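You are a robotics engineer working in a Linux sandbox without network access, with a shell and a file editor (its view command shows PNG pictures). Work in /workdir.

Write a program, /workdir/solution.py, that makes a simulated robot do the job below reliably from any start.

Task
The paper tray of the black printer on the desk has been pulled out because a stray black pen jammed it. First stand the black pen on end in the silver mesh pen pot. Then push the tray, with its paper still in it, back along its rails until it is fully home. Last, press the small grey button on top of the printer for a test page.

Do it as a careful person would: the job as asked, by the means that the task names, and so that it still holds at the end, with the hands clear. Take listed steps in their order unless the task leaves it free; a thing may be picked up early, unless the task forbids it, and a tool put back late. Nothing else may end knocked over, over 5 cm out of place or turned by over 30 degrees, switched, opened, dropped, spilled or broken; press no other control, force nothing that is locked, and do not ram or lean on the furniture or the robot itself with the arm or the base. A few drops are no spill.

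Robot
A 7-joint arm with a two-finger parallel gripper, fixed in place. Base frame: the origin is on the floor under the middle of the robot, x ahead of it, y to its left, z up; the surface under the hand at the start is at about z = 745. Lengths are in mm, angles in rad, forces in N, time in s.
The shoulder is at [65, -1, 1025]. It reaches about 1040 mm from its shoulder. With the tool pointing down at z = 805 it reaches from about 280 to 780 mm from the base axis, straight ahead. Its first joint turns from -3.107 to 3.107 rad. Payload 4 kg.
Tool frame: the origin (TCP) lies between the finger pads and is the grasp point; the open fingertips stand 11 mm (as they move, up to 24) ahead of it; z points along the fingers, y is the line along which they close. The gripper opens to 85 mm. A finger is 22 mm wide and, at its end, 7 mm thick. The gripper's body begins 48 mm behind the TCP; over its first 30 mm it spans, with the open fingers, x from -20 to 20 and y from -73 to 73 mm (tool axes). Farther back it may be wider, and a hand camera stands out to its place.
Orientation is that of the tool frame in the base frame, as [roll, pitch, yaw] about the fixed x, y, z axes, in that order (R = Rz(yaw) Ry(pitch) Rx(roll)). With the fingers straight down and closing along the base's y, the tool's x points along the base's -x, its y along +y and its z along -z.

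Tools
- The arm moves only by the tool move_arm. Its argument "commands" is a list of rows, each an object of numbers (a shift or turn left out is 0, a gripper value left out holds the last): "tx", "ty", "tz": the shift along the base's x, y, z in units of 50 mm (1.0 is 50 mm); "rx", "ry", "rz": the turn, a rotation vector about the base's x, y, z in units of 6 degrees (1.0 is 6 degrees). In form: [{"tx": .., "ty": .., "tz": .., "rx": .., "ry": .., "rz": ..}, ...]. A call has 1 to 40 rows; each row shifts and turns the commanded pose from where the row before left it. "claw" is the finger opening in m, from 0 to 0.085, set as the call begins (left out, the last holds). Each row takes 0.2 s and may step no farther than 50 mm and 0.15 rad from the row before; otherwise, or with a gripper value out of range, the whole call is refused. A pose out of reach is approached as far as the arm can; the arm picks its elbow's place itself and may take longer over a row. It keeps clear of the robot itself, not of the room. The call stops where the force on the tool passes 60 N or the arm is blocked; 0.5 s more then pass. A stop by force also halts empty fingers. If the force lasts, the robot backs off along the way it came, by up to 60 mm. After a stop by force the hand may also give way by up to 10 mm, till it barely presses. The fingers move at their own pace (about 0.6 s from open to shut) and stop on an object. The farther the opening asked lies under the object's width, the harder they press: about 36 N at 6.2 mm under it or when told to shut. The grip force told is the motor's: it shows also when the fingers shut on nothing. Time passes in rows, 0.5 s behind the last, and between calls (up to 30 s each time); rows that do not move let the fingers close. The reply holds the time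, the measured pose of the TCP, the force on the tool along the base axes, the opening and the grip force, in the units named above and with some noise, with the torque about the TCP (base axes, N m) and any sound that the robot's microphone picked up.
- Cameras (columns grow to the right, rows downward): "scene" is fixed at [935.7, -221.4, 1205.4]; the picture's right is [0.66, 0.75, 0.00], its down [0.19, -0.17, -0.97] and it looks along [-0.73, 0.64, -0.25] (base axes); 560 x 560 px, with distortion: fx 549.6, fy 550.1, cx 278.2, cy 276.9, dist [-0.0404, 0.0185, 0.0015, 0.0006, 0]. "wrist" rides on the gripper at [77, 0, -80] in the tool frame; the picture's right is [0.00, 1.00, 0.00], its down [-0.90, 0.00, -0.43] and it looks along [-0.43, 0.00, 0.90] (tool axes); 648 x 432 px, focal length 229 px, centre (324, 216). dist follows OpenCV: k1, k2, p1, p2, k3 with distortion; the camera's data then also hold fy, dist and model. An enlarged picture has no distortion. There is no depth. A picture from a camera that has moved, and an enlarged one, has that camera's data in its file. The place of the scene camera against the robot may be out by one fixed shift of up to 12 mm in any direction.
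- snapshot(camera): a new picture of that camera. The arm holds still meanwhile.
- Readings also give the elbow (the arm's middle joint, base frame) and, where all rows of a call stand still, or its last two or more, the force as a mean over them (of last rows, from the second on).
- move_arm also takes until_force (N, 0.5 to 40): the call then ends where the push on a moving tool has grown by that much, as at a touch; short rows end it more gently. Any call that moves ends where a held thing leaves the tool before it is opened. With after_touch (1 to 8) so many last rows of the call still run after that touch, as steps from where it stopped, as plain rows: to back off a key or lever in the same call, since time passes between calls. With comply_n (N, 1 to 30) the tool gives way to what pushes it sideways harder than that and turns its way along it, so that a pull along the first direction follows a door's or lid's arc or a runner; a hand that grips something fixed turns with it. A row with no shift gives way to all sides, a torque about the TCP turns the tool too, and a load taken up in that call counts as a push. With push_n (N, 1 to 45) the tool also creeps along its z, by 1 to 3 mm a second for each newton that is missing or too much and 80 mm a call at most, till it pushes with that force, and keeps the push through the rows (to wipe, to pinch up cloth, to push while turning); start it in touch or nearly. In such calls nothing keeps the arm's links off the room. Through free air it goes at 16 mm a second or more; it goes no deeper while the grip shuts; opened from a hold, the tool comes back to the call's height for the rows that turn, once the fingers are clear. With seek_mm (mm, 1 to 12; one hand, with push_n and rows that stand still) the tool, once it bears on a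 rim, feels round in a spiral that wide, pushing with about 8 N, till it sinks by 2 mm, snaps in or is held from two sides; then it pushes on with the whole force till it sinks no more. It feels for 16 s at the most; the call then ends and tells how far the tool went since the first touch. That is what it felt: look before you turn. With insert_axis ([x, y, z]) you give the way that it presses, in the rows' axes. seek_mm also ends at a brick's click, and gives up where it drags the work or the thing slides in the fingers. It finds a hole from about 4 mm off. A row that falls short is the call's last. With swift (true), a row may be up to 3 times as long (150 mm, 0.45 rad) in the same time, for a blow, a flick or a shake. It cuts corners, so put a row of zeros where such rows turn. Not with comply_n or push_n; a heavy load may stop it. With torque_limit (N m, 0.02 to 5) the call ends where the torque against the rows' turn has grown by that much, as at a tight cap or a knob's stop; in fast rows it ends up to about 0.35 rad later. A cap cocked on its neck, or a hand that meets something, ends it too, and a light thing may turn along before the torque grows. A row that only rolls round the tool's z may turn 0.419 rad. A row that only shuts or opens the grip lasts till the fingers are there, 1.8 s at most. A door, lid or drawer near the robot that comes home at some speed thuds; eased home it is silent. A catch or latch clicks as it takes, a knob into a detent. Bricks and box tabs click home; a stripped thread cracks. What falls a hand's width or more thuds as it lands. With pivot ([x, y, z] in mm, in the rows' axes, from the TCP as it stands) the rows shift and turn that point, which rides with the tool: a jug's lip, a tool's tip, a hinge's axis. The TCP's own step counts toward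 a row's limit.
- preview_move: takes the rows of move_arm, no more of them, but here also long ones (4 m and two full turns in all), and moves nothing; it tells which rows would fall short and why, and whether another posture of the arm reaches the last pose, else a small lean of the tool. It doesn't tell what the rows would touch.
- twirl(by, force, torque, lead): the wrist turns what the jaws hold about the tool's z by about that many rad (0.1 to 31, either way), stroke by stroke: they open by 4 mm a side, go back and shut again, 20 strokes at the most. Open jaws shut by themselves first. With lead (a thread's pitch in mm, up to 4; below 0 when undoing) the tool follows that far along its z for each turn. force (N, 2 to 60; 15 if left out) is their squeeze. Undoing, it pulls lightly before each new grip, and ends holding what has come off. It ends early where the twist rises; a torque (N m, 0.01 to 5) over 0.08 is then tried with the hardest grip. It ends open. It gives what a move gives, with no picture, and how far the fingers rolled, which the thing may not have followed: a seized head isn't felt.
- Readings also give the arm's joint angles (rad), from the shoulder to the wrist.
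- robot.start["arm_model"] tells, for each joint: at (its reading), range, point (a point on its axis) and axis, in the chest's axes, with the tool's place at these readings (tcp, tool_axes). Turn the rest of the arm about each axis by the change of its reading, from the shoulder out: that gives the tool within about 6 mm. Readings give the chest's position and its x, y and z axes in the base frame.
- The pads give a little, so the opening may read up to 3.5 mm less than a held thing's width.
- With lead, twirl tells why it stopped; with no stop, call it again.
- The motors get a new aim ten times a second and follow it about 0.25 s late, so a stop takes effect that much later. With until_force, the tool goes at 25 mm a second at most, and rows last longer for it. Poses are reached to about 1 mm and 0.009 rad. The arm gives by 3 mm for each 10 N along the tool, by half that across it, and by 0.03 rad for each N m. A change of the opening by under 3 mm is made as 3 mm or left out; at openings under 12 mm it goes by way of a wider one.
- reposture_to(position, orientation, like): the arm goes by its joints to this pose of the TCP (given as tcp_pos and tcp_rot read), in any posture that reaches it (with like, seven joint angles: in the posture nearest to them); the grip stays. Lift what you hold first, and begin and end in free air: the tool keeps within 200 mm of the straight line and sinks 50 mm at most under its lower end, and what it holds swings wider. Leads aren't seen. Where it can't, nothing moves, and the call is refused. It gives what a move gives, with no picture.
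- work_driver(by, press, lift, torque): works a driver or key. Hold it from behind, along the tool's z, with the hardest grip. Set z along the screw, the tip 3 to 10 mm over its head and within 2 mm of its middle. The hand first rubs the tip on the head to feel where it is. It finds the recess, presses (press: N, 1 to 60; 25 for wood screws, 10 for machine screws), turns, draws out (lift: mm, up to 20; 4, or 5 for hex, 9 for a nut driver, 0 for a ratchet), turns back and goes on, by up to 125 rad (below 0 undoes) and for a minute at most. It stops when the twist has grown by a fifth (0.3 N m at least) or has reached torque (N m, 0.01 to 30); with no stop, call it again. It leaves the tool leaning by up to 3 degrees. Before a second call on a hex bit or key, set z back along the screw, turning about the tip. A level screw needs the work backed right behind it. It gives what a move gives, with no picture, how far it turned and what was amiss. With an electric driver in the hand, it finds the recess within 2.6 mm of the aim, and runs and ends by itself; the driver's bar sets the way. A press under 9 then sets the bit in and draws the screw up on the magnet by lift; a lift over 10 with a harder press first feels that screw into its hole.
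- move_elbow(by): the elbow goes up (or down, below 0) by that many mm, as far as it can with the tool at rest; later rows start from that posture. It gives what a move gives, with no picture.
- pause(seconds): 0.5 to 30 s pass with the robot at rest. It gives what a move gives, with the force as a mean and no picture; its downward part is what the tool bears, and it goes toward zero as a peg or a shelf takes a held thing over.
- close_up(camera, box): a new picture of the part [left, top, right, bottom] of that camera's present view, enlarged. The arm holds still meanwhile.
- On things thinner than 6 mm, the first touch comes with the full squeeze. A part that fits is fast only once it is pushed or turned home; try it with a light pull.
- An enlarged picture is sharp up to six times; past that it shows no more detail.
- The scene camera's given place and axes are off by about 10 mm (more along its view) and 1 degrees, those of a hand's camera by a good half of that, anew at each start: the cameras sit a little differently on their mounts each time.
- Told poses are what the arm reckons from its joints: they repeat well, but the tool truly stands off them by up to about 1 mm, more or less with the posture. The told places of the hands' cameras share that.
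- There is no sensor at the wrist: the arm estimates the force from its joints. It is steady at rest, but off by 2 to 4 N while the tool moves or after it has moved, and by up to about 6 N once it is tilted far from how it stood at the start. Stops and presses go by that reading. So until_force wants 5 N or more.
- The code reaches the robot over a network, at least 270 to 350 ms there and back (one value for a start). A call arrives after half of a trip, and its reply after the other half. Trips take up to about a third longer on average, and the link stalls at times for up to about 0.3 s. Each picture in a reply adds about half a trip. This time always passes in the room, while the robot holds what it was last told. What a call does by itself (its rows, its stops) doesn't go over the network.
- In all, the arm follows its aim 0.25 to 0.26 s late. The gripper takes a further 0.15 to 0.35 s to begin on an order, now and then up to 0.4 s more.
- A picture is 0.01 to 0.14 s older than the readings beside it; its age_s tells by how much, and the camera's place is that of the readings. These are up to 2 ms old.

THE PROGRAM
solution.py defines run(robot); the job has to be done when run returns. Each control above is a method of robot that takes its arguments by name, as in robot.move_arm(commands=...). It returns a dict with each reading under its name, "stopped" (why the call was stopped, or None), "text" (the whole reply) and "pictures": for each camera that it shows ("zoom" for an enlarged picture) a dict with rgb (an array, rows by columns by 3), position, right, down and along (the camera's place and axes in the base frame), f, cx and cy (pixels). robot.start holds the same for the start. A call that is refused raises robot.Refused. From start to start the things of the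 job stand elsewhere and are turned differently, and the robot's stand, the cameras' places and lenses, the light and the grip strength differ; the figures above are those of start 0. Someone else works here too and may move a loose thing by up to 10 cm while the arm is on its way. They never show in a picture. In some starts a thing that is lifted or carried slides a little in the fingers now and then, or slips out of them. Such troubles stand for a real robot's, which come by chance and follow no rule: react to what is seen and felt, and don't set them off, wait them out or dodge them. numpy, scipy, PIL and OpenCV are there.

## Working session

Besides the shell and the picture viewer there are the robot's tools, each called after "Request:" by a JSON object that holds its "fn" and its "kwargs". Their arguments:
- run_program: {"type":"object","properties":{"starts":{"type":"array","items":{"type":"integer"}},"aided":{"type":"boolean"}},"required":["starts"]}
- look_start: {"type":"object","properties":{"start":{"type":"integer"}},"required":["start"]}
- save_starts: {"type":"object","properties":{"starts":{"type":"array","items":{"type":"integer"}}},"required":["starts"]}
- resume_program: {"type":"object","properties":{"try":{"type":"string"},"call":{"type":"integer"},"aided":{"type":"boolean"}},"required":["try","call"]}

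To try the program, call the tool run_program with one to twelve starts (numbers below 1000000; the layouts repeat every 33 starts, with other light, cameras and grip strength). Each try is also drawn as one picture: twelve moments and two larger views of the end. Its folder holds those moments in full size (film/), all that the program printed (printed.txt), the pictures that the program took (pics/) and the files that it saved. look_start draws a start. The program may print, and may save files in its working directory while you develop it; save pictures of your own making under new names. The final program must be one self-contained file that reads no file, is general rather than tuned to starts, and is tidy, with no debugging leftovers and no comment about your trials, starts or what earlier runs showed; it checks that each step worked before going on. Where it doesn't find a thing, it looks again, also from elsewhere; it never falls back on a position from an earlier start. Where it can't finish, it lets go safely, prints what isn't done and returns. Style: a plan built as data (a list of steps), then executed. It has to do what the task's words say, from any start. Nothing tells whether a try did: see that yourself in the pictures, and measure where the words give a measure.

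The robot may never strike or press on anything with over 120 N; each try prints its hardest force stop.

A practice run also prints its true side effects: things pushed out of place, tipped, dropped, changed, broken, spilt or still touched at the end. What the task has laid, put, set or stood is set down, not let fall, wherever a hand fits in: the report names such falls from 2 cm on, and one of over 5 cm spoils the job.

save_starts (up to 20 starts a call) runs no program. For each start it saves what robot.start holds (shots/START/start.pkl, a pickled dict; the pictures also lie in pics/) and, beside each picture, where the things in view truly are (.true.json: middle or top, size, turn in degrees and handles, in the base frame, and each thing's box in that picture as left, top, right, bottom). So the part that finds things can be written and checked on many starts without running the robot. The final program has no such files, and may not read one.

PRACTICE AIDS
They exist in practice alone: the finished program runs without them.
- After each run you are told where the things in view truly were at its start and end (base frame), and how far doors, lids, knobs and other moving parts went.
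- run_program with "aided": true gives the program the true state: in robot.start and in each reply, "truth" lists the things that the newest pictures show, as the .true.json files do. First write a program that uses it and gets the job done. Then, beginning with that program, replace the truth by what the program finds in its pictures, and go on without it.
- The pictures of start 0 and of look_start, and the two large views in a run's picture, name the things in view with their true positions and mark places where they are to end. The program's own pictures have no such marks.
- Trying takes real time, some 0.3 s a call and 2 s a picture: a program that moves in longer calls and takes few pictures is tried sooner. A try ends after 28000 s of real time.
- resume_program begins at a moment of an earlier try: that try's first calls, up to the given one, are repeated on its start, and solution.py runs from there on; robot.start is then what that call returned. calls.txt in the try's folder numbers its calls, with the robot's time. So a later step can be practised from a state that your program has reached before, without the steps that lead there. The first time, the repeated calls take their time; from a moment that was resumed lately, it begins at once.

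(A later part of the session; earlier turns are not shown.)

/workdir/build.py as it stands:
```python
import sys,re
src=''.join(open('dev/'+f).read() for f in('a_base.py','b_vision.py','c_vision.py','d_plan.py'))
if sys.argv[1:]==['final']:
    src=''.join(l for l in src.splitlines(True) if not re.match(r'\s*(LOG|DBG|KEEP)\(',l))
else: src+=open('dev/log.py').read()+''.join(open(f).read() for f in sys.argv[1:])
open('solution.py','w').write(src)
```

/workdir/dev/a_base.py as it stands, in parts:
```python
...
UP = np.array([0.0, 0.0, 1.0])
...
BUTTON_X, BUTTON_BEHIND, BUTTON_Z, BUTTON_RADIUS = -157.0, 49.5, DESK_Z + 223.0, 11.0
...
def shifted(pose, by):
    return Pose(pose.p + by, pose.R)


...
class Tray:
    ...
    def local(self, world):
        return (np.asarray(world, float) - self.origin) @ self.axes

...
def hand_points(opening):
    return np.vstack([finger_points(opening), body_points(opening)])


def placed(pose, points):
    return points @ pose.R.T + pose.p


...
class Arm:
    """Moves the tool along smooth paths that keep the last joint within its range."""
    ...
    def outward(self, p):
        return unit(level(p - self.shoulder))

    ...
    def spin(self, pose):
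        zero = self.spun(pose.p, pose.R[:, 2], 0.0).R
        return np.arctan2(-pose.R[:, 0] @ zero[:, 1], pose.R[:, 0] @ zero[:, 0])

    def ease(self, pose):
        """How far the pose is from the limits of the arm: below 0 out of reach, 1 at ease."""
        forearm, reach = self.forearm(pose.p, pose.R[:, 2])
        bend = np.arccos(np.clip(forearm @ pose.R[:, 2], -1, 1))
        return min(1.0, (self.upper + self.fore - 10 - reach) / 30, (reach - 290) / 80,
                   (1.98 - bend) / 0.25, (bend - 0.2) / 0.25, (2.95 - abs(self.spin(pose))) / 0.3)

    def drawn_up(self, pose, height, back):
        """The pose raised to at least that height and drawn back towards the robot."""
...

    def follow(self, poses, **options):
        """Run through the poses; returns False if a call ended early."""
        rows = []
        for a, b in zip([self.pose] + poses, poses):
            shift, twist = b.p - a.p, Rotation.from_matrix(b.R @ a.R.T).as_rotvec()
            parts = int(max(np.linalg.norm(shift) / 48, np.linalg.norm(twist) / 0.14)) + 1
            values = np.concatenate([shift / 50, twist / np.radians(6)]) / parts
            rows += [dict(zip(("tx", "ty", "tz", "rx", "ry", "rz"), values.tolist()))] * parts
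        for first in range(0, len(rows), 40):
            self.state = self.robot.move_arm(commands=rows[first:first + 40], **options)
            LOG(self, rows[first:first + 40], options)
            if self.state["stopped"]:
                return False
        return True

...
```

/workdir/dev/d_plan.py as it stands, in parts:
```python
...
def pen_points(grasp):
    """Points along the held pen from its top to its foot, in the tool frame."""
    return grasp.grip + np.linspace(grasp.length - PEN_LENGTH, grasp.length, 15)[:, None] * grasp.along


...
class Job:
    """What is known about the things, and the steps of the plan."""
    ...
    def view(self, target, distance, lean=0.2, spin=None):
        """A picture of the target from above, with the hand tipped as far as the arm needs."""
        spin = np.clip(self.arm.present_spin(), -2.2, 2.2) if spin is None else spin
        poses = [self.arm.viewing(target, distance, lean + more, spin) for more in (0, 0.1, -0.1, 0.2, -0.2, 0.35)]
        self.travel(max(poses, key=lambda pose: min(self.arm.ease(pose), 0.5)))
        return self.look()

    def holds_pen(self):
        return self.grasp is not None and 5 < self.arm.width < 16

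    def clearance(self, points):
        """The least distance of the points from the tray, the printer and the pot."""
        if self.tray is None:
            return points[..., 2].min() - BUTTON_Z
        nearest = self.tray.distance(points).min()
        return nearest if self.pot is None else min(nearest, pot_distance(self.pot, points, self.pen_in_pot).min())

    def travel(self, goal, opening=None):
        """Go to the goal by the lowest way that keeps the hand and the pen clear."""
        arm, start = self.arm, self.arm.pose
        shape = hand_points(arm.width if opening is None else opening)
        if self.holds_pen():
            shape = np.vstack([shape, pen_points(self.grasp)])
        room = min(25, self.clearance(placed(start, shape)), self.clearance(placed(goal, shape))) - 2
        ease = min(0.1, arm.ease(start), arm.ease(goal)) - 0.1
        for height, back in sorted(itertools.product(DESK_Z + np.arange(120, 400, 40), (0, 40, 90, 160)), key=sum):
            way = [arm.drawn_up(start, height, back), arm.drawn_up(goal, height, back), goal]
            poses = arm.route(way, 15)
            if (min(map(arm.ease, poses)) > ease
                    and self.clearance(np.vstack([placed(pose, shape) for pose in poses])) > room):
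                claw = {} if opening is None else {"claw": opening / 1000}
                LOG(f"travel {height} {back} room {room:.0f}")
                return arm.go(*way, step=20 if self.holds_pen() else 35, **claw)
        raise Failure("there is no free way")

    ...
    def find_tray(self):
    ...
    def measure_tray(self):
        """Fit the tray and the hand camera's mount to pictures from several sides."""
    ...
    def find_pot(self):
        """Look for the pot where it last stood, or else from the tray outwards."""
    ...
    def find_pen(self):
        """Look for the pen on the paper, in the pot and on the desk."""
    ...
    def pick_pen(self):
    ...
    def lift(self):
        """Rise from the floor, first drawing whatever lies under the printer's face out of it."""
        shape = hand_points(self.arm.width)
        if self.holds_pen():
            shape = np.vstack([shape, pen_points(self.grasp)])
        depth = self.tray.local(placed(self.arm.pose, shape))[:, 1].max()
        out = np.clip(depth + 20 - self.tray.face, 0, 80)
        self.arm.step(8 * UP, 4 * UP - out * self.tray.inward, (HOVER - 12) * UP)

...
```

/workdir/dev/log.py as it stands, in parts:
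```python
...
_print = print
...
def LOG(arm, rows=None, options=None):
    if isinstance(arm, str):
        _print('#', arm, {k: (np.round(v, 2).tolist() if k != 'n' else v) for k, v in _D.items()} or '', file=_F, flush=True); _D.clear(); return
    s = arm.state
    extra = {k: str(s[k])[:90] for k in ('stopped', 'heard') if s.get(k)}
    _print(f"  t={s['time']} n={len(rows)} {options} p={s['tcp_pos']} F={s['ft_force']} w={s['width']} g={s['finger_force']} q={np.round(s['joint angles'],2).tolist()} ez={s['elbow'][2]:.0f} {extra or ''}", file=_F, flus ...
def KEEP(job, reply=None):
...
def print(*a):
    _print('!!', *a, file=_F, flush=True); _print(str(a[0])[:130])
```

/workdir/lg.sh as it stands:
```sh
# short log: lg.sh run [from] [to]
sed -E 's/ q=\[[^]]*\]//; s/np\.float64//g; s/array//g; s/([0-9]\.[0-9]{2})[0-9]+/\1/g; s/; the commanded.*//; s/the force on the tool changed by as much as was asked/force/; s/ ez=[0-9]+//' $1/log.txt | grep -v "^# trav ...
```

```bash
cd /workdir && cat > qs.py <<'E'
import re,sys,numpy as np
for r in sys.argv[1:]:
    Q=np.array([eval(m) for m in re.findall(r'q=(\[[^]]*\])',open(r+'/log.txt').read())])
    print(r[5:],'q1',Q[:,0].min(),Q[:,0].max(),'q2min',Q[:,1].min(),'q3',Q[:,2].min(),Q[:,2].max(),'n>0.9',(abs(Q[:,2])>.9).sum(),'q5',abs(Q[:,4]).max(),'q6',Q[:,5].min(),Q[:,5].max(),'q7',abs(Q[:,6]).max())
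E
python qs.py runs/00[578]_*; grep -o "q=\[[^]]*\]" runs/008_start5/log.txt | head -12 | tr '\n' ' '
```

```text
005_start1 q1 0.33 1.8 q2min -0.06 q3 -0.27 0.99 n>0.9 1 q5 0.84 q6 0.57 1.91 q7 2.28
005_start2 q1 0.51 1.54 q2min -0.06 q3 -0.04 0.75 n>0.9 0 q5 0.9 q6 0.57 1.65 q7 2.17
005_start3 q1 0.44 1.56 q2min -0.05 q3 -0.16 0.81 n>0.9 0 q5 0.94 q6 0.47 1.37 q7 2.2
005_start4 q1 0.65 1.88 q2min 0.03 q3 0.17 1.12 n>0.9 7 q5 1.0 q6 0.65 1.74 q7 2.26
005_start5 q1 0.52 2.47 q2min -1.03 q3 1.73 2.75 n>0.9 51 q5 1.2 q6 0.18 1.74 q7 2.55
005_start6 q1 -1.86 -0.45 q2min 0.12 q3 -0.45 0.35 n>0.9 0 q5 1.16 q6 0.52 1.55 q7 2.19
005_start7 q1 -1.76 -0.32 q2min 0.03 q3 -0.85 0.1 n>0.9 0 q5 0.84 q6 0.61 1.49 q7 2.35
005_start8 q1 -1.77 -0.54 q2min 0.02 q3 -1.01 -0.08 n>0.9 2 q5 0.9 q6 0.42 1.88 q7 2.34
007_start3 q1 0.48 1.56 q2min -0.02 q3 -0.3 0.8 n>0.9 0 q5 0.8 q6 0.37 1.61 q7 2.13
008_start11 q1 -0.43 1.18 q2min -0.23 q3 -1.32 0.09 n>0.9 8 q5 1.84 q6 0.35 1.74 q7 2.69
008_start18 q1 -1.62 -0.46 q2min 0.18 q3 -0.86 0.3 n>0.9 0 q5 0.88 q6 0.14 1.83 q7 2.19
008_start24 q1 3.08 3.08 q2min -0.59 q3 1.63 1.63 n>0.9 5 q5 0.64 q6 1.22 1.22 q7 1.54
008_start5 q1 0.66 2.51 q2min -1.03 q3 1.45 2.71 n>0.9 41 q5 1.09 q6 0.2 1.87 q7 2.58
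q=[1.8, -0.64, 1.91, 1.29, 0.72, 1.33, 1.13] q=[1.69, -0.61, 1.91, 1.4, 0.7, 1.24, 1.1] q=[1.92, -0.52, 2.31, 1.49, 0.47, 1.07, -0.33] q=[2.2, -0.51, 2.62, 1.34, 0.31, 1.11, -1.68] q=[1.51, -0.31, 2.09, 2.09, 0.69, 0.41, 0.0] q=[1.53, -0.31, 2.1, 2.09, 0.7, 0.41, -0.01] q=[0.89, -0.26, 1.72, 1.84, 0.32, 1.08, 0.37] q=[1.79, -0.67, 2.08, 1.5, 0.71, 1.09, 0.18] q=[1.62, -0.88, 2.13, 1.84, 0.86, 0.36, 0.08] q=[1.62, -0.89, 2.13, 1.83, 0.86, 0.36, 0.09] q=[1.69, -0.93, 2.27, 1.86, 0.93, 0.24, 0.04] q=[1.71, -0.94, 2.31, 1.86, 0.95, 0.2, 0.03] 
```

```bash
cd /workdir && python - <<'E'
s=open('dev/a_base.py').read()
s=s.replace('''        bend = np.arccos(np.clip(forearm @ pose.R[:, 2], -1, 1))
        return min(1.0, (self.upper + self.fore - 10 - reach) / 30, (reach - 290) / 80,
''','''        bend = np.arccos(np.clip(forearm @ pose.R[:, 2], -1, 1))
        wrist = pose.p - self.hand * pose.R[:, 2]
        elbow_ahead = (wrist - self.fore * forearm - self.shoulder) @ self.outward(wrist)
        return min(1.0, (self.upper + self.fore - 10 - reach) / 30, (reach - 290) / 80, (elbow_ahead + 150) / 200,
''')
s=s.replace('''    def follow(self''','''    def settle(self):
        """Bring back an elbow that has wandered aside or behind, where the joints meet their limits."""
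        joints, pose = self.state["joint angles"], self.pose
        if abs(joints[2]) > (1.25 if joints[1] > 0 else 0.5):
            out = self.outward(pose.p - self.hand * pose.R[:, 2])
            like = [np.arctan2(out[1], out[0]), 0.3, 0.0, joints[3], 0.0, abs(joints[5]), self.spin(pose)]
            self.state = self.robot.reposture_to(position=self.state["tcp_pos"], orientation=self.state["tcp_rot"],
                                                 like=[float(angle) for angle in like])
            LOG(self, [], {'settle': 1})

    def follow(self''')
open('dev/a_base.py','w').write(s)
s=open('dev/d_plan.py').read()
s=s.replace('''        arm, start = self.arm, self.arm.pose
        shape = hand_points(arm.width if opening is None else opening)
        if self.holds_pen():
            shape = np.vstack([shape, pen_points(self.grasp)])
''','''        arm, shape = self.arm, self.shape(opening)
        if self.clearance(placed(arm.pose, shape)) > 60 and arm.pose.p[2] > BUTTON_Z:
            arm.settle()
        start = arm.pose
''')
s=s.replace('''    def clearance(self''','''    def shape(self, opening=None):
        """Points on the hand and on what it holds, in the tool frame."""
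        hand = hand_points(self.arm.width if opening is None else opening)
        return np.vstack([hand, pen_points(self.grasp)]) if self.holds_pen() else hand

    def clearance(self''')
s=s.replace('''        shape = hand_points(self.arm.width)
        if self.holds_pen():
            shape = np.vstack([shape, pen_points(self.grasp)])
        depth = self.tray.local(placed(self.arm.pose, shape))[:, 1].max()''','''        depth = self.tray.local(placed(self.arm.pose, self.shape()))[:, 1].max()''')
s=s.replace("for more in (0, 0.1, -0.1, 0.2, -0.2, 0.35)]","for more in (0, 0.1, -0.1, 0.2, -0.2, 0.35, -0.35)]").replace("min(self.arm.ease(pose), 0.5)))","min(self.arm.ease(pose), 0.7)))")
open('dev/d_plan.py','w').write(s)
E
cat > dev/x_slip.py <<'E'

def run(robot):
    job = Job(robot)
    job.find_tray(); job.measure_tray(); job.find_pot()
    res = []
    for k in range(7):
        try:
            job.find_pen(); job.pick_pen()
            KEEP(job)
            job.travel(shifted(job.arm.pose, -150 * job.tray.inward))
            KEEP(job)
            res.append(f'ok{job.arm.width}' if job.holds_pen() else 'lost')
        except Failure as e:
            LOG(str(e)); res.append(str(e)[22:52] or str(e))
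    _print(res)
E
python build.py dev/x_slip.py
```

```text
(no output)
```

Request:
{"fn": "run_program", "kwargs": {"starts": [24,11,2], "aided": true}}

```text
start 24: the program ran to its end; ended at 276 s after 119 calls; force stops 0; side effects: desk pen is still touched; picture: runs/009_start24/film.png
truly, at the start (base frame, mm): pen middle [382.0, 687.0, 787.0], turned 15.0 degrees; pen pot middle [350.0, 250.0, 794.0], turned 90.0 degrees; laser printer paper tray middle [390.0, 621.0, 774.0], slid to 220.0 (shut 0.0, open 246.0); laser printer print button middle [233.0, 775.0, 964.0], slid to -0.0 (shut 0.0, open 3.0)
truly, at the end (base frame, mm): pen middle [390.0, 454.0, 846.0], turned 29.0 degrees; pen pot middle [350.0, 250.0, 794.0], turned 90.0 degrees; laser printer paper tray middle [390.0, 624.0, 774.0], slid to 217.0 (shut 0.0, open 246.0); stack of paper middle [390.0, 674.0, 776.0], turned 0.0 degrees; tape dispenser middle [100.0, 660.0, 781.0], turned 170.0 degrees; invoice middle [-50.0, 470.0, 746.0], turned 170.0 degrees
truly, parts that move: laser printer paper tray slides from 0 (shut) to 246 (open) mm: 220 at the start, 217 to 220.1 on the way, 217 at the end; laser printer print button slides from 0 (shut) to 3 (open) mm: -0 at the start, -0 to -0 on the way, -0 at the end; stapler arm turns from 0 (shut) to 9 (open) degrees: -0 at the start, -0 to -0 on the way, -0 at the end
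['ed free first', 'ok11.5', 'ok10.0', 'ok10.0', 'ok10.0', 'ok10.0', 'ok10.0']

start 11: the program ran to its end; ended at 245 s after 108 calls; force stops 0; side effects: desk pen is still touched; picture: runs/009_start11/film.png
truly, at the start (base frame, mm): pen middle [476.0, 545.0, 787.0], turned -79.0 degrees; pen pot middle [350.0, 200.0, 794.0], turned 90.0 degrees; laser printer paper tray middle [390.0, 571.0, 774.0], slid to 220.0 (shut 0.0, open 246.0); laser printer print button middle [233.0, 725.0, 964.0], slid to -0.0 (shut 0.0, open 3.0)
truly, at the end (base frame, mm): pen middle [384.0, 401.0, 846.0], turned -152.0 degrees; pen pot middle [350.0, 200.0, 794.0], turned 90.0 degrees; laser printer paper tray middle [390.0, 572.0, 774.0], slid to 219.8 (shut 0.0, open 246.0); laser printer print button middle [233.0, 725.0, 964.0], slid to -0.0 (shut 0.0, open 3.0); stack of paper middle [390.0, 621.0, 776.0], turned 0.0 degrees; tape dispenser middle [100.0, 610.0, 781.0], turned 170.0 degrees; invoice middle [-50.0, 420.0, 746.0], turned 170.0 degrees
truly, parts that move: laser printer paper tray slides from 0 (shut) to 246 (open) mm: 220 at the start, 219.8 to 220 on the way, 219.8 at the end; laser printer print button slides from 0 (shut) to 3 (open) mm: -0 at the start, -0 to -0 on the way, -0 at the end; stapler arm turns from 0 (shut) to 9 (open) degrees: -0 at the start, -0 to -0 on the way, -0 at the end
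['ed free first', '(stopped in row 5: the held th', '(stopped in row 5: the held th', 'ok9.7', 'ok9.2', 'ok9.2', 'ok9.2']

start 2: the program ran to its end; ended at 149 s after 68 calls; force stops 0; side effects: none; picture: runs/009_start2/film.png
truly, at the start (base frame, mm): pen middle [385.0, 541.0, 787.0], turned -58.0 degrees; pen pot middle [350.0, 200.0, 794.0], turned 90.0 degrees; laser printer paper tray middle [390.0, 571.0, 774.0], slid to 220.0 (shut 0.0, open 246.0); laser printer print button middle [233.0, 725.0, 964.0], slid to -0.0 (shut 0.0, open 3.0)
truly, at the end (base frame, mm): pen middle [373.0, 546.0, 787.0], turned -148.0 degrees; pen pot middle [350.0, 200.0, 794.0], turned 90.0 degrees; laser printer paper tray middle [390.0, 571.0, 774.0], slid to 219.9 (shut 0.0, open 246.0); stack of paper middle [390.0, 621.0, 776.0], turned 0.0 degrees; tape dispenser middle [100.0, 610.0, 781.0], turned 170.0 degrees; laser printer middle [390.0, 845.0, 852.0], turned 0.0 degrees; stapler arm middle [79.0, 750.0, 786.0], turned to -0.0 degrees (shut 0.0, open 9.0); stapler middle [80.0, 750.0, 761.0], turned 160.0 degrees; invoice middle [-50.0, 420.0, 746.0], turned 170.0 degrees
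truly, parts that move: laser printer paper tray slides from 0 (shut) to 246 (open) mm: 220 at the start, 219.9 to 220 on the way, 219.9 at the end; laser printer print button slides from 0 (shut) to 3 (open) mm: -0 at the start, -0 to -0 on the way, -0 at the end; stapler arm turns from 0 (shut) to 9 (open) degrees: -0 at the start, -0 to -0 on the way, -0 at the end
['ok9.2', '(stopped in row 6: the held th', '(stopped in row 7: the held th', '(stopped in row 1: the held th', '(stopped in row 7: the held th', 'the pen has moved', 'the pen has moved']
```

```bash
cd /workdir && for s in 2 11 24; do echo == $s; bash lg.sh runs/009_start$s "pen Pen" | grep -E "grasp|off|claw': 0}|stopped in row [0-9]*: the held|pick_pen|inhand|moved|seen" | sed -E 's/pot \[.*//; s/F=\[[^]]*\]//; s/Pen\(centre=//;s/floor.*\{/{/' | cut -c1-125 | head -$([ $s = 2 ] && echo 44 || echo 0); done; head -4 runs/009_start24/log.txt | cut -c1-200
```

```text
== 2
# grasp open 28 along [ 0.91 -0.    0.42] length 116.0 z [-0.23  0.36 -0.91] 
@ 7 pick_pen w=27.6 pen [385.0, 541.0, 787.0] -58.0 0 
# seen ([383.91, 545.37, 787.        ]), axis=([-0.54,  0.84,  0.        ]), {'pen': [1.0, 0.98, 1.0]}
# off -0.2 above -0.3 
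  t=44.6 n=0 {'claw': 0} p=[409.0, 506.9, 809.4]  w=9.2 g=29.1 
@ 8 _run_code_<module> w=9.2 pen [385.0, 542.0, 848.0] -57.0 0 inhand along -3.3 side -1.5 out 0.5 tilt exp -0 
@ 9 _run_code_<module> w=9.2 pen [386.0, 392.0, 847.0] -57.0 0 inhand along -3.3 side -1.0 out 0.7 tilt exp -0 
# grasp open 28 along [ 0.91 -0.    0.42] length 116.0 z [ 0.37  0.21 -0.91] 
@ 11 pick_pen w=27.2 pen [388.0, 551.0, 787.0] -150.0 0 
# seen ([390.91, 551.80 , 787.        ]), axis=([0.86, 0.49 , 0.        ]), {'pen': [1.0, 0.88, 1.0]}
# off -0.4 above 0.0 
  t=95.5 n=0 {'claw': 0} p=[352.1, 530.0, 810.1]  w=9.2 g=29.1 
  t=97.2 n=7 {} p=[352.2, 530.1, 850.7]  w=0.0 g=21.6 {'stopped': 'stopped in row 6: the held thing left the tool
# the arm stopped early (stopped in row 6: the held thing left the tool
# grasp open 28 along [ 0.91 -0.    0.42] length 116.0 z [ 0.36  0.22 -0.91] 
@ 13 pick_pen w=28.0 pen [384.0, 550.0, 787.0] -150.0 0 
# seen ([387.49, 550.89, 787.        ]), axis=([0.86, 0.50, 0.        ]), {'pen': [1.0, 0.87, 1.0]}
# off -0.3 above 0.7 
  t=114.9 n=0 {'claw': 0} p=[349.2, 528.9, 809.9]  w=9.2 g=28.9 
  t=117.5 n=7 {} p=[349.5, 528.5, 870.1]  w=0.0 g=23.1 {'stopped': 'stopped in row 7: the held thing left the tool
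# the arm stopped early (stopped in row 7: the held thing left the tool
  t=118.4 n=8 {} p=[349.4, 528.6, 870.1]  w=0.0 g=23.0 {'stopped': 'stopped in row 1: the held thing left the tool
# the arm stopped early (stopped in row 1: the held thing left the tool
# grasp open 28 along [ 0.97 -0.    0.26] length 116.0 z [ 0.22  0.13 -0.97] 
@ 15 pick_pen w=28.0 pen [378.0, 548.0, 787.0] -149.0 0 
# seen ([380.69, 548.64, 787.        ]), axis=([0.85, 0.52, 0.        ]), {'pen': [0.9, 0.95, 1.0]}
# off -0.1 above -0.6 
  t=134.8 n=0 {'claw': 0} p=[346.6, 528.5, 809.5]  w=9.6 g=28.4 
  t=136.9 n=7 {} p=[346.3, 528.3, 869.5]  w=0.0 g=23.5 {'stopped': 'stopped in row 7: the held thing left the tool
# the arm stopped early (stopped in row 7: the held thing left the tool
# grasp open 28 along [0.97 0.   0.26] length 116.0 z [ 0.22  0.14 -0.97] 
@ 17 pick_pen w=28.0 pen [373.0, 546.0, 787.0] -148.0 0 
# seen ([346.51 , 689.22, 787.        ]), axis=([0.99, 0.01, 0.        ]), {'pen': [0.96, 0.95, 1.0]}
# the pen has moved 
# grasp open 28 along [0.97 0.   0.26] length 116.0 z [ 0.22  0.14 -0.97] 
@ 19 pick_pen w=28.0 pen [373.0, 546.0, 787.0] -148.0 0 
# seen ([346.61, 689.19, 787.        ]), axis=([0.99, 0.01, 0.        ]), {'pen': [0.98, 0.95, 1.0]}
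# the pen has moved 
== 11
== 24
  t=6.2 n=0 {'settle': 1} p=[358.7, 114.5, 1196.5] F=[2.3, 0.7, -0.3] w=85.2 g=0.0 q=[0.16, 0.03, -0.21, 1.34, 0.0, 1.76, 2.77] ez=1445 
# travel 865.0 0 room 23 
  t=10.6 n=17 {} p=[372.4, 619.6, 1083.5] F=[0.4, 1.2, -1.9] w=85.2 g=0.0 q=[1.0, 0.79, -0.31, 0.62, 0.24, 1.45, 1.51] ez=1322 
@ 0 find_tray w=85.2 pen [382.0, 687.0, 787.0] 15.0 0 pot [350.0, 250.0, 794.0]
```

```bash
cd /workdir && grep -n -B3 -A2 "95\.5" runs/009_start2/calls.txt | cut -c1-150; cat > dev/x_lift.py <<'E'

def run(robot):
    arm = Arm.__new__(Arm); arm.robot = robot; arm.state = robot.start
    out = []
    for k in range(16):
        arm.follow([shifted(arm.pose, 5 * UP)])
        r = robot.snapshot(camera='wrist')
        t = next(t for t in r['truth'] if t['name'] == 'pen')
        out.append(f"z{arm.pose.p[2]:.0f} w{arm.width} g{arm.state['finger_force']:.0f} {(np.array(t['centre']) - arm.pose.p).round(0)[2]} t{t['tilt']}")
        if arm.width < 3: break
    _print(' | '.join(out))
E
python build.py dev/x_lift.py
```

```text
36-36 87.8 s move_arm
37-37 92.4 s move_arm
38-38 93.4 s move_arm
39:39 95.5 s move_arm
40-40 97.2 s move_arm
41-41 99.9 s move_arm
```

```bash
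cd /workdir && ls && ls runs && cat build.py && cat dev/a_base.py
```

```text
build.py
cams.py
dev
e1.py
e2.py
e3.py
e4.py
e5.py
e6.py
e7.py
e8.py
ev.py
geo.py
lg.sh
m2.py
mont.py
my
pics
qs.py
runs
shots
shots.py
solution.py
start0
t1.py
t2.py
t3.py
t4.py
t5.py
t6.py
t7.py
t8.py
tab.py
003_start0
004_start0
005_start1
005_start2
005_start3
005_start4
005_start5
005_start6
005_start7
005_start8
007_start3
008_start11
008_start18
008_start24
008_start5
009_start11
009_start2
009_start24
import sys,re
src=''.join(open('dev/'+f).read() for f in('a_base.py','b_vision.py','c_vision.py','d_plan.py'))
if sys.argv[1:]==['final']:
    src=''.join(l for l in src.splitlines(True) if not re.match(r'\s*(LOG|DBG|KEEP)\(',l))
else: src+=open('dev/log.py').read()+''.join(open(f).read() for f in sys.argv[1:])
open('solution.py','w').write(src)
"""Stand the stray pen in the pen pot, push the paper tray home and press the print button.

Lengths are in mm, angles in rad and forces in N. Things on the printer are given in the
tray frame: its origin lies on the floor under the middle of the paper's front edge, with
x to the right, y into the printer and z up.
"""
import itertools
from collections import namedtuple

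import cv2
import numpy as np
from scipy.optimize import least_squares, minimize
from scipy.spatial.transform import Rotation

UP = np.array([0.0, 0.0, 1.0])

# Dimensions of the things.
DESK_Z = 745.0
PAPER_Z, PAPER_HALF = DESK_Z + 37.0, 105.4
WALL_Z, WALL_INNER, WALL_OUTER = DESK_Z + 47.5, 108.0, 113.0
PLATE_Z, PLATE_HALF, PLATE_FRONT, PLATE_BACK = DESK_Z + 62.0, 126.0, -20.5, -5.0
HANDLE_Z, HANDLE_HALF, HANDLE_FRONT = DESK_Z + 40.0, 56.0, -51.0
SLOT_Z, BODY_Z, PILLAR_Z = DESK_Z + 67.0, DESK_Z + 163.0, DESK_Z + 215.0
PRINTER_HALF, PRINTER_DEPTH = 190.0, 380.0
BUTTON_X, BUTTON_BEHIND, BUTTON_Z, BUTTON_RADIUS = -157.0, 49.5, DESK_Z + 223.0, 11.0
PEN_LENGTH, BARREL_LENGTH, PEN_RADIUS = 142.0, 114.0, 5.0
POT_RADIUS, POT_FLOOR_Z, POT_RIM_Z = 40.0, DESK_Z + 3.5, DESK_Z + 98.0

# Dimensions of the hand, in the tool frame.
TIP, PAD_HALF, PAD_THICK = 24.0, 11.0, 7.0
CORNER = np.array([-PAD_HALF, 0.0, TIP])
CAMERA_AT = np.array([77.0, 0.0, -81.0])
OPEN = 85.0


class Failure(Exception):
    """A step did not work; it may be tried again."""


# ---------------------------------------------------------------- geometry

Pose = namedtuple("Pose", "p R")


def unit(v):
    return v / np.linalg.norm(v, axis=-1, keepdims=True)


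def turn(axis, angle):
    return Rotation.from_rotvec(unit(np.asarray(axis, float)) * angle).as_matrix()


def heading(angle):
    return np.array([np.cos(angle), np.sin(angle), 0.0])


def level(v):
    return np.array([v[0], v[1], 0.0])


def at_height(p, z):
    return np.array([p[0], p[1], z])


def shifted(pose, by):
    return Pose(pose.p + by, pose.R)


def leaning(towards, pitch, roll=0.0):
    """Tool axes with x along the level direction `towards`, the fingers tipped that way by pitch."""
    upright = np.column_stack([towards, np.cross(-UP, towards), -UP])
    return upright @ turn([1, 0, 0], roll) @ turn([0, 1, 0], -pitch).T


class Tray:
    """The tray frame, and the distance `face` from its origin to the printer's face."""

    def __init__(self, x, y, yaw, face):
        self.values = np.array([x, y, yaw, face], float)
        self.origin, self.face = np.array([x, y, 0.0]), face
        self.right, self.inward = heading(yaw), heading(yaw + np.pi / 2)
        self.axes = np.column_stack([self.right, self.inward, UP])

    def world(self, local):
        return np.asarray(local, float) @ self.axes.T + self.origin

    def local(self, world):
        return (np.asarray(world, float) - self.origin) @ self.axes

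    def pushed(self, by):
        x, y, _ = self.origin + by * self.inward
        return Tray(x, y, self.values[2], self.face - by)

    def boxes(self):
        """The tray and the printer as (low corner, high corner) in the tray frame."""
        face, back = self.face, self.face + PRINTER_DEPTH
        spans = [(-HANDLE_HALF, HANDLE_HALF, HANDLE_FRONT, PLATE_FRONT, HANDLE_Z - 5, HANDLE_Z + 5),
                 (-PLATE_HALF, PLATE_HALF, PLATE_FRONT, PLATE_BACK, DESK_Z, PLATE_Z),
                 (-WALL_OUTER, WALL_OUTER, PLATE_BACK, back, DESK_Z, PAPER_Z - 5),
                 (-WALL_OUTER, -WALL_INNER, PLATE_BACK, back, DESK_Z, WALL_Z),
                 (WALL_INNER, WALL_OUTER, PLATE_BACK, back, DESK_Z, WALL_Z),
                 (-PLATE_HALF, PLATE_HALF, face, back, SLOT_Z, BODY_Z),
                 (-PRINTER_HALF, -PLATE_HALF, face, back, DESK_Z, PILLAR_Z),
                 (PLATE_HALF, PRINTER_HALF, face, back, DESK_Z, PILLAR_Z)]
        return [(np.array(span[0::2]), np.array(span[1::2])) for span in spans]

    def hides(self, eye, points, margin):
        """Whether the tray or the printer stands between the eye and each point."""
        eye = self.local(eye)
        sight = self.local(points) - eye + 1e-9
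        hidden = np.zeros(points.shape[:-1], bool)
        for low, high in self.boxes():
            a, b = (low - margin - eye) / sight, (high + margin - eye) / sight
            enter, leave = np.minimum(a, b).max(axis=-1), np.maximum(a, b).min(axis=-1)
            hidden |= (enter < leave) & (enter < 1) & (leave > 0)
        return hidden

    def distance(self, points):
        """Distance of each point from the walls and the printer; negative inside."""
        local = self.local(points)
        nearest = np.full(local.shape[:-1], np.inf)
        for low, high in self.boxes():
            out = np.maximum(low - local, local - high)
            outside = np.linalg.norm(np.maximum(out, 0), axis=-1)
            nearest = np.minimum(nearest, outside + np.minimum(out.max(axis=-1), 0))
        return nearest


def pot_distance(pot, points, filled=False):
    """Distance of each point from the pot's wall, or from the room that it takes with the pen in it."""
    radius = np.linalg.norm(points[..., :2] - pot[:2], axis=-1)
    beside = radius - POT_RADIUS - 10 if filled else np.abs(radius - POT_RADIUS + 2) - 2
    above = points[..., 2] - (POT_FLOOR_Z + PEN_LENGTH if filled else POT_RIM_Z)
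    return np.hypot(np.maximum(beside, 0), np.maximum(above, 0))


def box_edges(xs, ys, zs, spacing):
    grids = [np.linspace(a, b, int(abs(b - a) / spacing) + 2) for a, b in (xs, ys, zs)]
    index = np.array(list(itertools.product(*(range(len(g)) for g in grids))))
    on_edge = ((index == 0) | (index == [len(g) - 1 for g in grids])).sum(axis=1) >= 2
    return np.column_stack([g[index[on_edge, i]] for i, g in enumerate(grids)])


def finger_points(opening):
    """Points on both fingers, in the tool frame."""
    half = opening / 2
    one = np.vstack([box_edges((-PAD_HALF, PAD_HALF), (half, half + PAD_THICK), (-13, TIP), 6),
                     box_edges((-7, 7), (half + PAD_THICK, half + 13), (-20, TIP - 7), 8)])
    return np.vstack([one, one * [1, -1, 1]])


def body_points(opening):
    """Points on the finger links, the gripper's body, the cameras and the wrist, in the tool frame."""
    half = opening / 2
    around = np.linspace(0, 2 * np.pi, 16, endpoint=False)
    rings = [np.column_stack([r * np.cos(around), r * np.sin(around), np.full(16, z)])
             for z, r in ((-100, 38), (-130, 38), (-160, 38), (-200, 38), (-250, 42), (-300, 50))]
    return np.vstack(rings + [box_edges((-14, 14), (-half - 30, half + 30), (-40, -18), 20),
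                              box_edges((-20, 20), (-half - 13, half + 13), (-90, -22), 25),
                              box_edges((-14, 14), (-67, 67), (-88, -58), 25),
                              box_edges((-56, -33), (-18, 18), (-127, -85), 25),
                              box_edges((62, 98), (-20, 20), (-122, -85), 25),
                              box_edges((35, 79), (-46, 46), (-168, -142), 25)])


def hand_points(opening):
    return np.vstack([finger_points(opening), body_points(opening)])


def placed(pose, points):
    return points @ pose.R.T + pose.p


# ---------------------------------------------------------------- the arm

class Arm:
    """Moves the tool along smooth paths that keep the last joint within its range."""

    def __init__(self, robot):
        self.robot, self.state = robot, robot.start
        model = robot.start["arm_model"]
        joints = np.array(model["point"])
        self.shoulder = np.array(robot.start["chest position"]) + at_height(joints[0], joints[1][2])
        self.upper = np.linalg.norm(joints[3] - joints[1])
        self.fore = np.linalg.norm(joints[5] - joints[3])
        self.hand = np.linalg.norm(model["tcp"] - joints[5])

    @property
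    def pose(self):
        return Pose(np.array(self.state["tcp_pos"], float),
                    Rotation.from_euler("xyz", self.state["tcp_rot"]).as_matrix())

    @property
    def width(self):
        return self.state["width"]

    def outward(self, p):
        return unit(level(p - self.shoulder))

    def forearm(self, p, z):
        """The forearm's direction with the elbow up, and the wrist's distance from the shoulder."""
        span = p - self.hand * z - self.shoulder
        reach = np.linalg.norm(span)
        along = span / reach
        cosine = np.clip((reach ** 2 + self.fore ** 2 - self.upper ** 2) / (2 * reach * self.fore), -1, 1)
        return cosine * along - np.sqrt(1 - cosine ** 2) * unit(UP - along[2] * along), reach

    def spun(self, p, z, spin):
        """The pose with the tool along z and the last joint at spin."""
        forearm, _ = self.forearm(p, z)
        x = turn(-z, spin) @ unit(forearm - (forearm @ z) * z)
        return Pose(p, np.column_stack([x, np.cross(z, x), z]))

    def spin(self, pose):
        zero = self.spun(pose.p, pose.R[:, 2], 0.0).R
        return np.arctan2(-pose.R[:, 0] @ zero[:, 1], pose.R[:, 0] @ zero[:, 0])

    def ease(self, pose):
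        """How far the pose is from the limits of the arm: below 0 out of reach, 1 at ease."""
        forearm, reach = self.forearm(pose.p, pose.R[:, 2])
        bend = np.arccos(np.clip(forearm @ pose.R[:, 2], -1, 1))
        wrist = pose.p - self.hand * pose.R[:, 2]
        elbow_ahead = (wrist - self.fore * forearm - self.shoulder) @ self.outward(wrist)
        return min(1.0, (self.upper + self.fore - 10 - reach) / 30, (reach - 290) / 80, (elbow_ahead + 150) / 200,
                   (1.98 - bend) / 0.25, (bend - 0.2) / 0.25, (2.95 - abs(self.spin(pose))) / 0.3)

    def drawn_up(self, pose, height, back):
        """The pose raised to at least that height and drawn back towards the robot."""
        return shifted(pose, max(height - pose.p[2], 0) * UP - back * self.outward(pose.p))

    def viewing(self, target, distance, lean, spin):
        """The pose from which the hand camera sees the target ahead of the fingers."""
        z = unit(np.tan(lean) * self.outward(target) - UP)
        p = target - distance * z
        for _ in range(4):
            p = target - self.spun(p, z, spin).R @ (CAMERA_AT + distance * unit(np.array([-0.12, 0, 1])))
        return self.spun(p, z, spin)

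    def path(self, start, spin, goal, step):
        """Poses along a straight line, with the tool's axis and the last joint turning evenly."""
        z0, z1 = start.R[:, 2], goal.R[:, 2]
        spin_to = self.spin(goal)
        angle = np.arccos(np.clip(z0 @ z1, -1, 1)) + abs(spin_to - spin)
        count = int(np.ceil(max(np.linalg.norm(goal.p - start.p) / step, angle / (step / 350), 1)))
        shares = np.linspace(0, 1, count + 1)[1:]
        return [self.spun(start.p + s * (goal.p - start.p), unit(z0 + s * (z1 - z0)), spin + s * (spin_to - spin))
                for s in shares]

    def present_spin(self):
        spin = self.spin(self.pose)
        return spin + 2 * np.pi * np.round((self.state["joint angles"][6] - spin) / (2 * np.pi))

    def settle(self):
        """Bring back an elbow that has wandered aside or behind, where the joints meet their limits."""
        joints, pose = self.state["joint angles"], self.pose
        if abs(joints[2]) > (1.25 if joints[1] > 0 else 0.5):
            out = self.outward(pose.p - self.hand * pose.R[:, 2])
            like = [np.arctan2(out[1], out[0]), 0.3, 0.0, joints[3], 0.0, abs(joints[5]), self.spin(pose)]
            self.state = self.robot.reposture_to(position=self.state["tcp_pos"], orientation=self.state["tcp_rot"],
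                                                 like=[float(angle) for angle in like])
            LOG(self, [], {'settle': 1})

    def follow(self, poses, **options):
        """Run through the poses; returns False if a call ended early."""
        rows = []
        for a, b in zip([self.pose] + poses, poses):
            shift, twist = b.p - a.p, Rotation.from_matrix(b.R @ a.R.T).as_rotvec()
            parts = int(max(np.linalg.norm(shift) / 48, np.linalg.norm(twist) / 0.14)) + 1
            values = np.concatenate([shift / 50, twist / np.radians(6)]) / parts
            rows += [dict(zip(("tx", "ty", "tz", "rx", "ry", "rz"), values.tolist()))] * parts
        for first in range(0, len(rows), 40):
            self.state = self.robot.move_arm(commands=rows[first:first + 40], **options)
            LOG(self, rows[first:first + 40], options)
            if self.state["stopped"]:
                return False
        return True

    def route(self, goals, step):
        poses, start, spin = [], self.pose, self.present_spin()
        for goal in goals:
            poses += self.path(start, spin, goal, step)
            start, spin = goal, self.spin(goal)
        return poses

    def go(self, *goals, step=35.0, **options):
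        """Move through free air by way of the goals, and check the arrival."""
        if not self.follow(self.route(goals, step), **options):
            raise Failure(f"the arm stopped early ({self.state['stopped']})")
        if not self.is_at(goals[-1], 1.5, 0.015):
            self.follow([goals[-1]])
        if not self.is_at(goals[-1], 4.0, 0.04):
            raise Failure("the arm could not reach its goal")

    def step(self, *shifts, step=10.0):
        """Shift the tool by each of the shifts in turn."""
        start = self.pose
        self.go(*[shifted(start, shift) for shift in np.cumsum(shifts, axis=0)], step=step)

    def is_at(self, goal, mm, rad):
        pose = self.pose
        twist = Rotation.from_matrix(goal.R @ pose.R.T).magnitude()
        return np.linalg.norm(goal.p - pose.p) < mm and twist < rad

    def feel(self, shift, force, step):
        """Shift the tool until it pushes with the force; returns the way that was left to go."""
        start = self.pose
        count = int(np.ceil(np.linalg.norm(shift) / step))
        if self.follow([shifted(start, shift * (i + 1) / count) for i in range(count)], until_force=force):
            return 0.0
        return max((start.p + shift - self.pose.p) @ unit(shift), 0.0)

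    def touch_down(self, depth, slack, step=1.0):
        """Lower the tool onto what is expected at that depth; returns how far above that it stopped."""
        expected = self.pose.p[2] - depth
        for force in (5, 8):
            self.feel((expected - slack - self.pose.p[2]) * UP, force, step)
            if self.pose.p[2] < expected + slack / 2:
                break
            self.follow([shifted(self.pose, 3 * UP)])
        return self.pose.p[2] - expected

    def grip(self, opening):
        self.state = self.robot.move_arm(commands=[{}] * 4, claw=opening / 1000)
        LOG(self, [], {'claw': opening})
```

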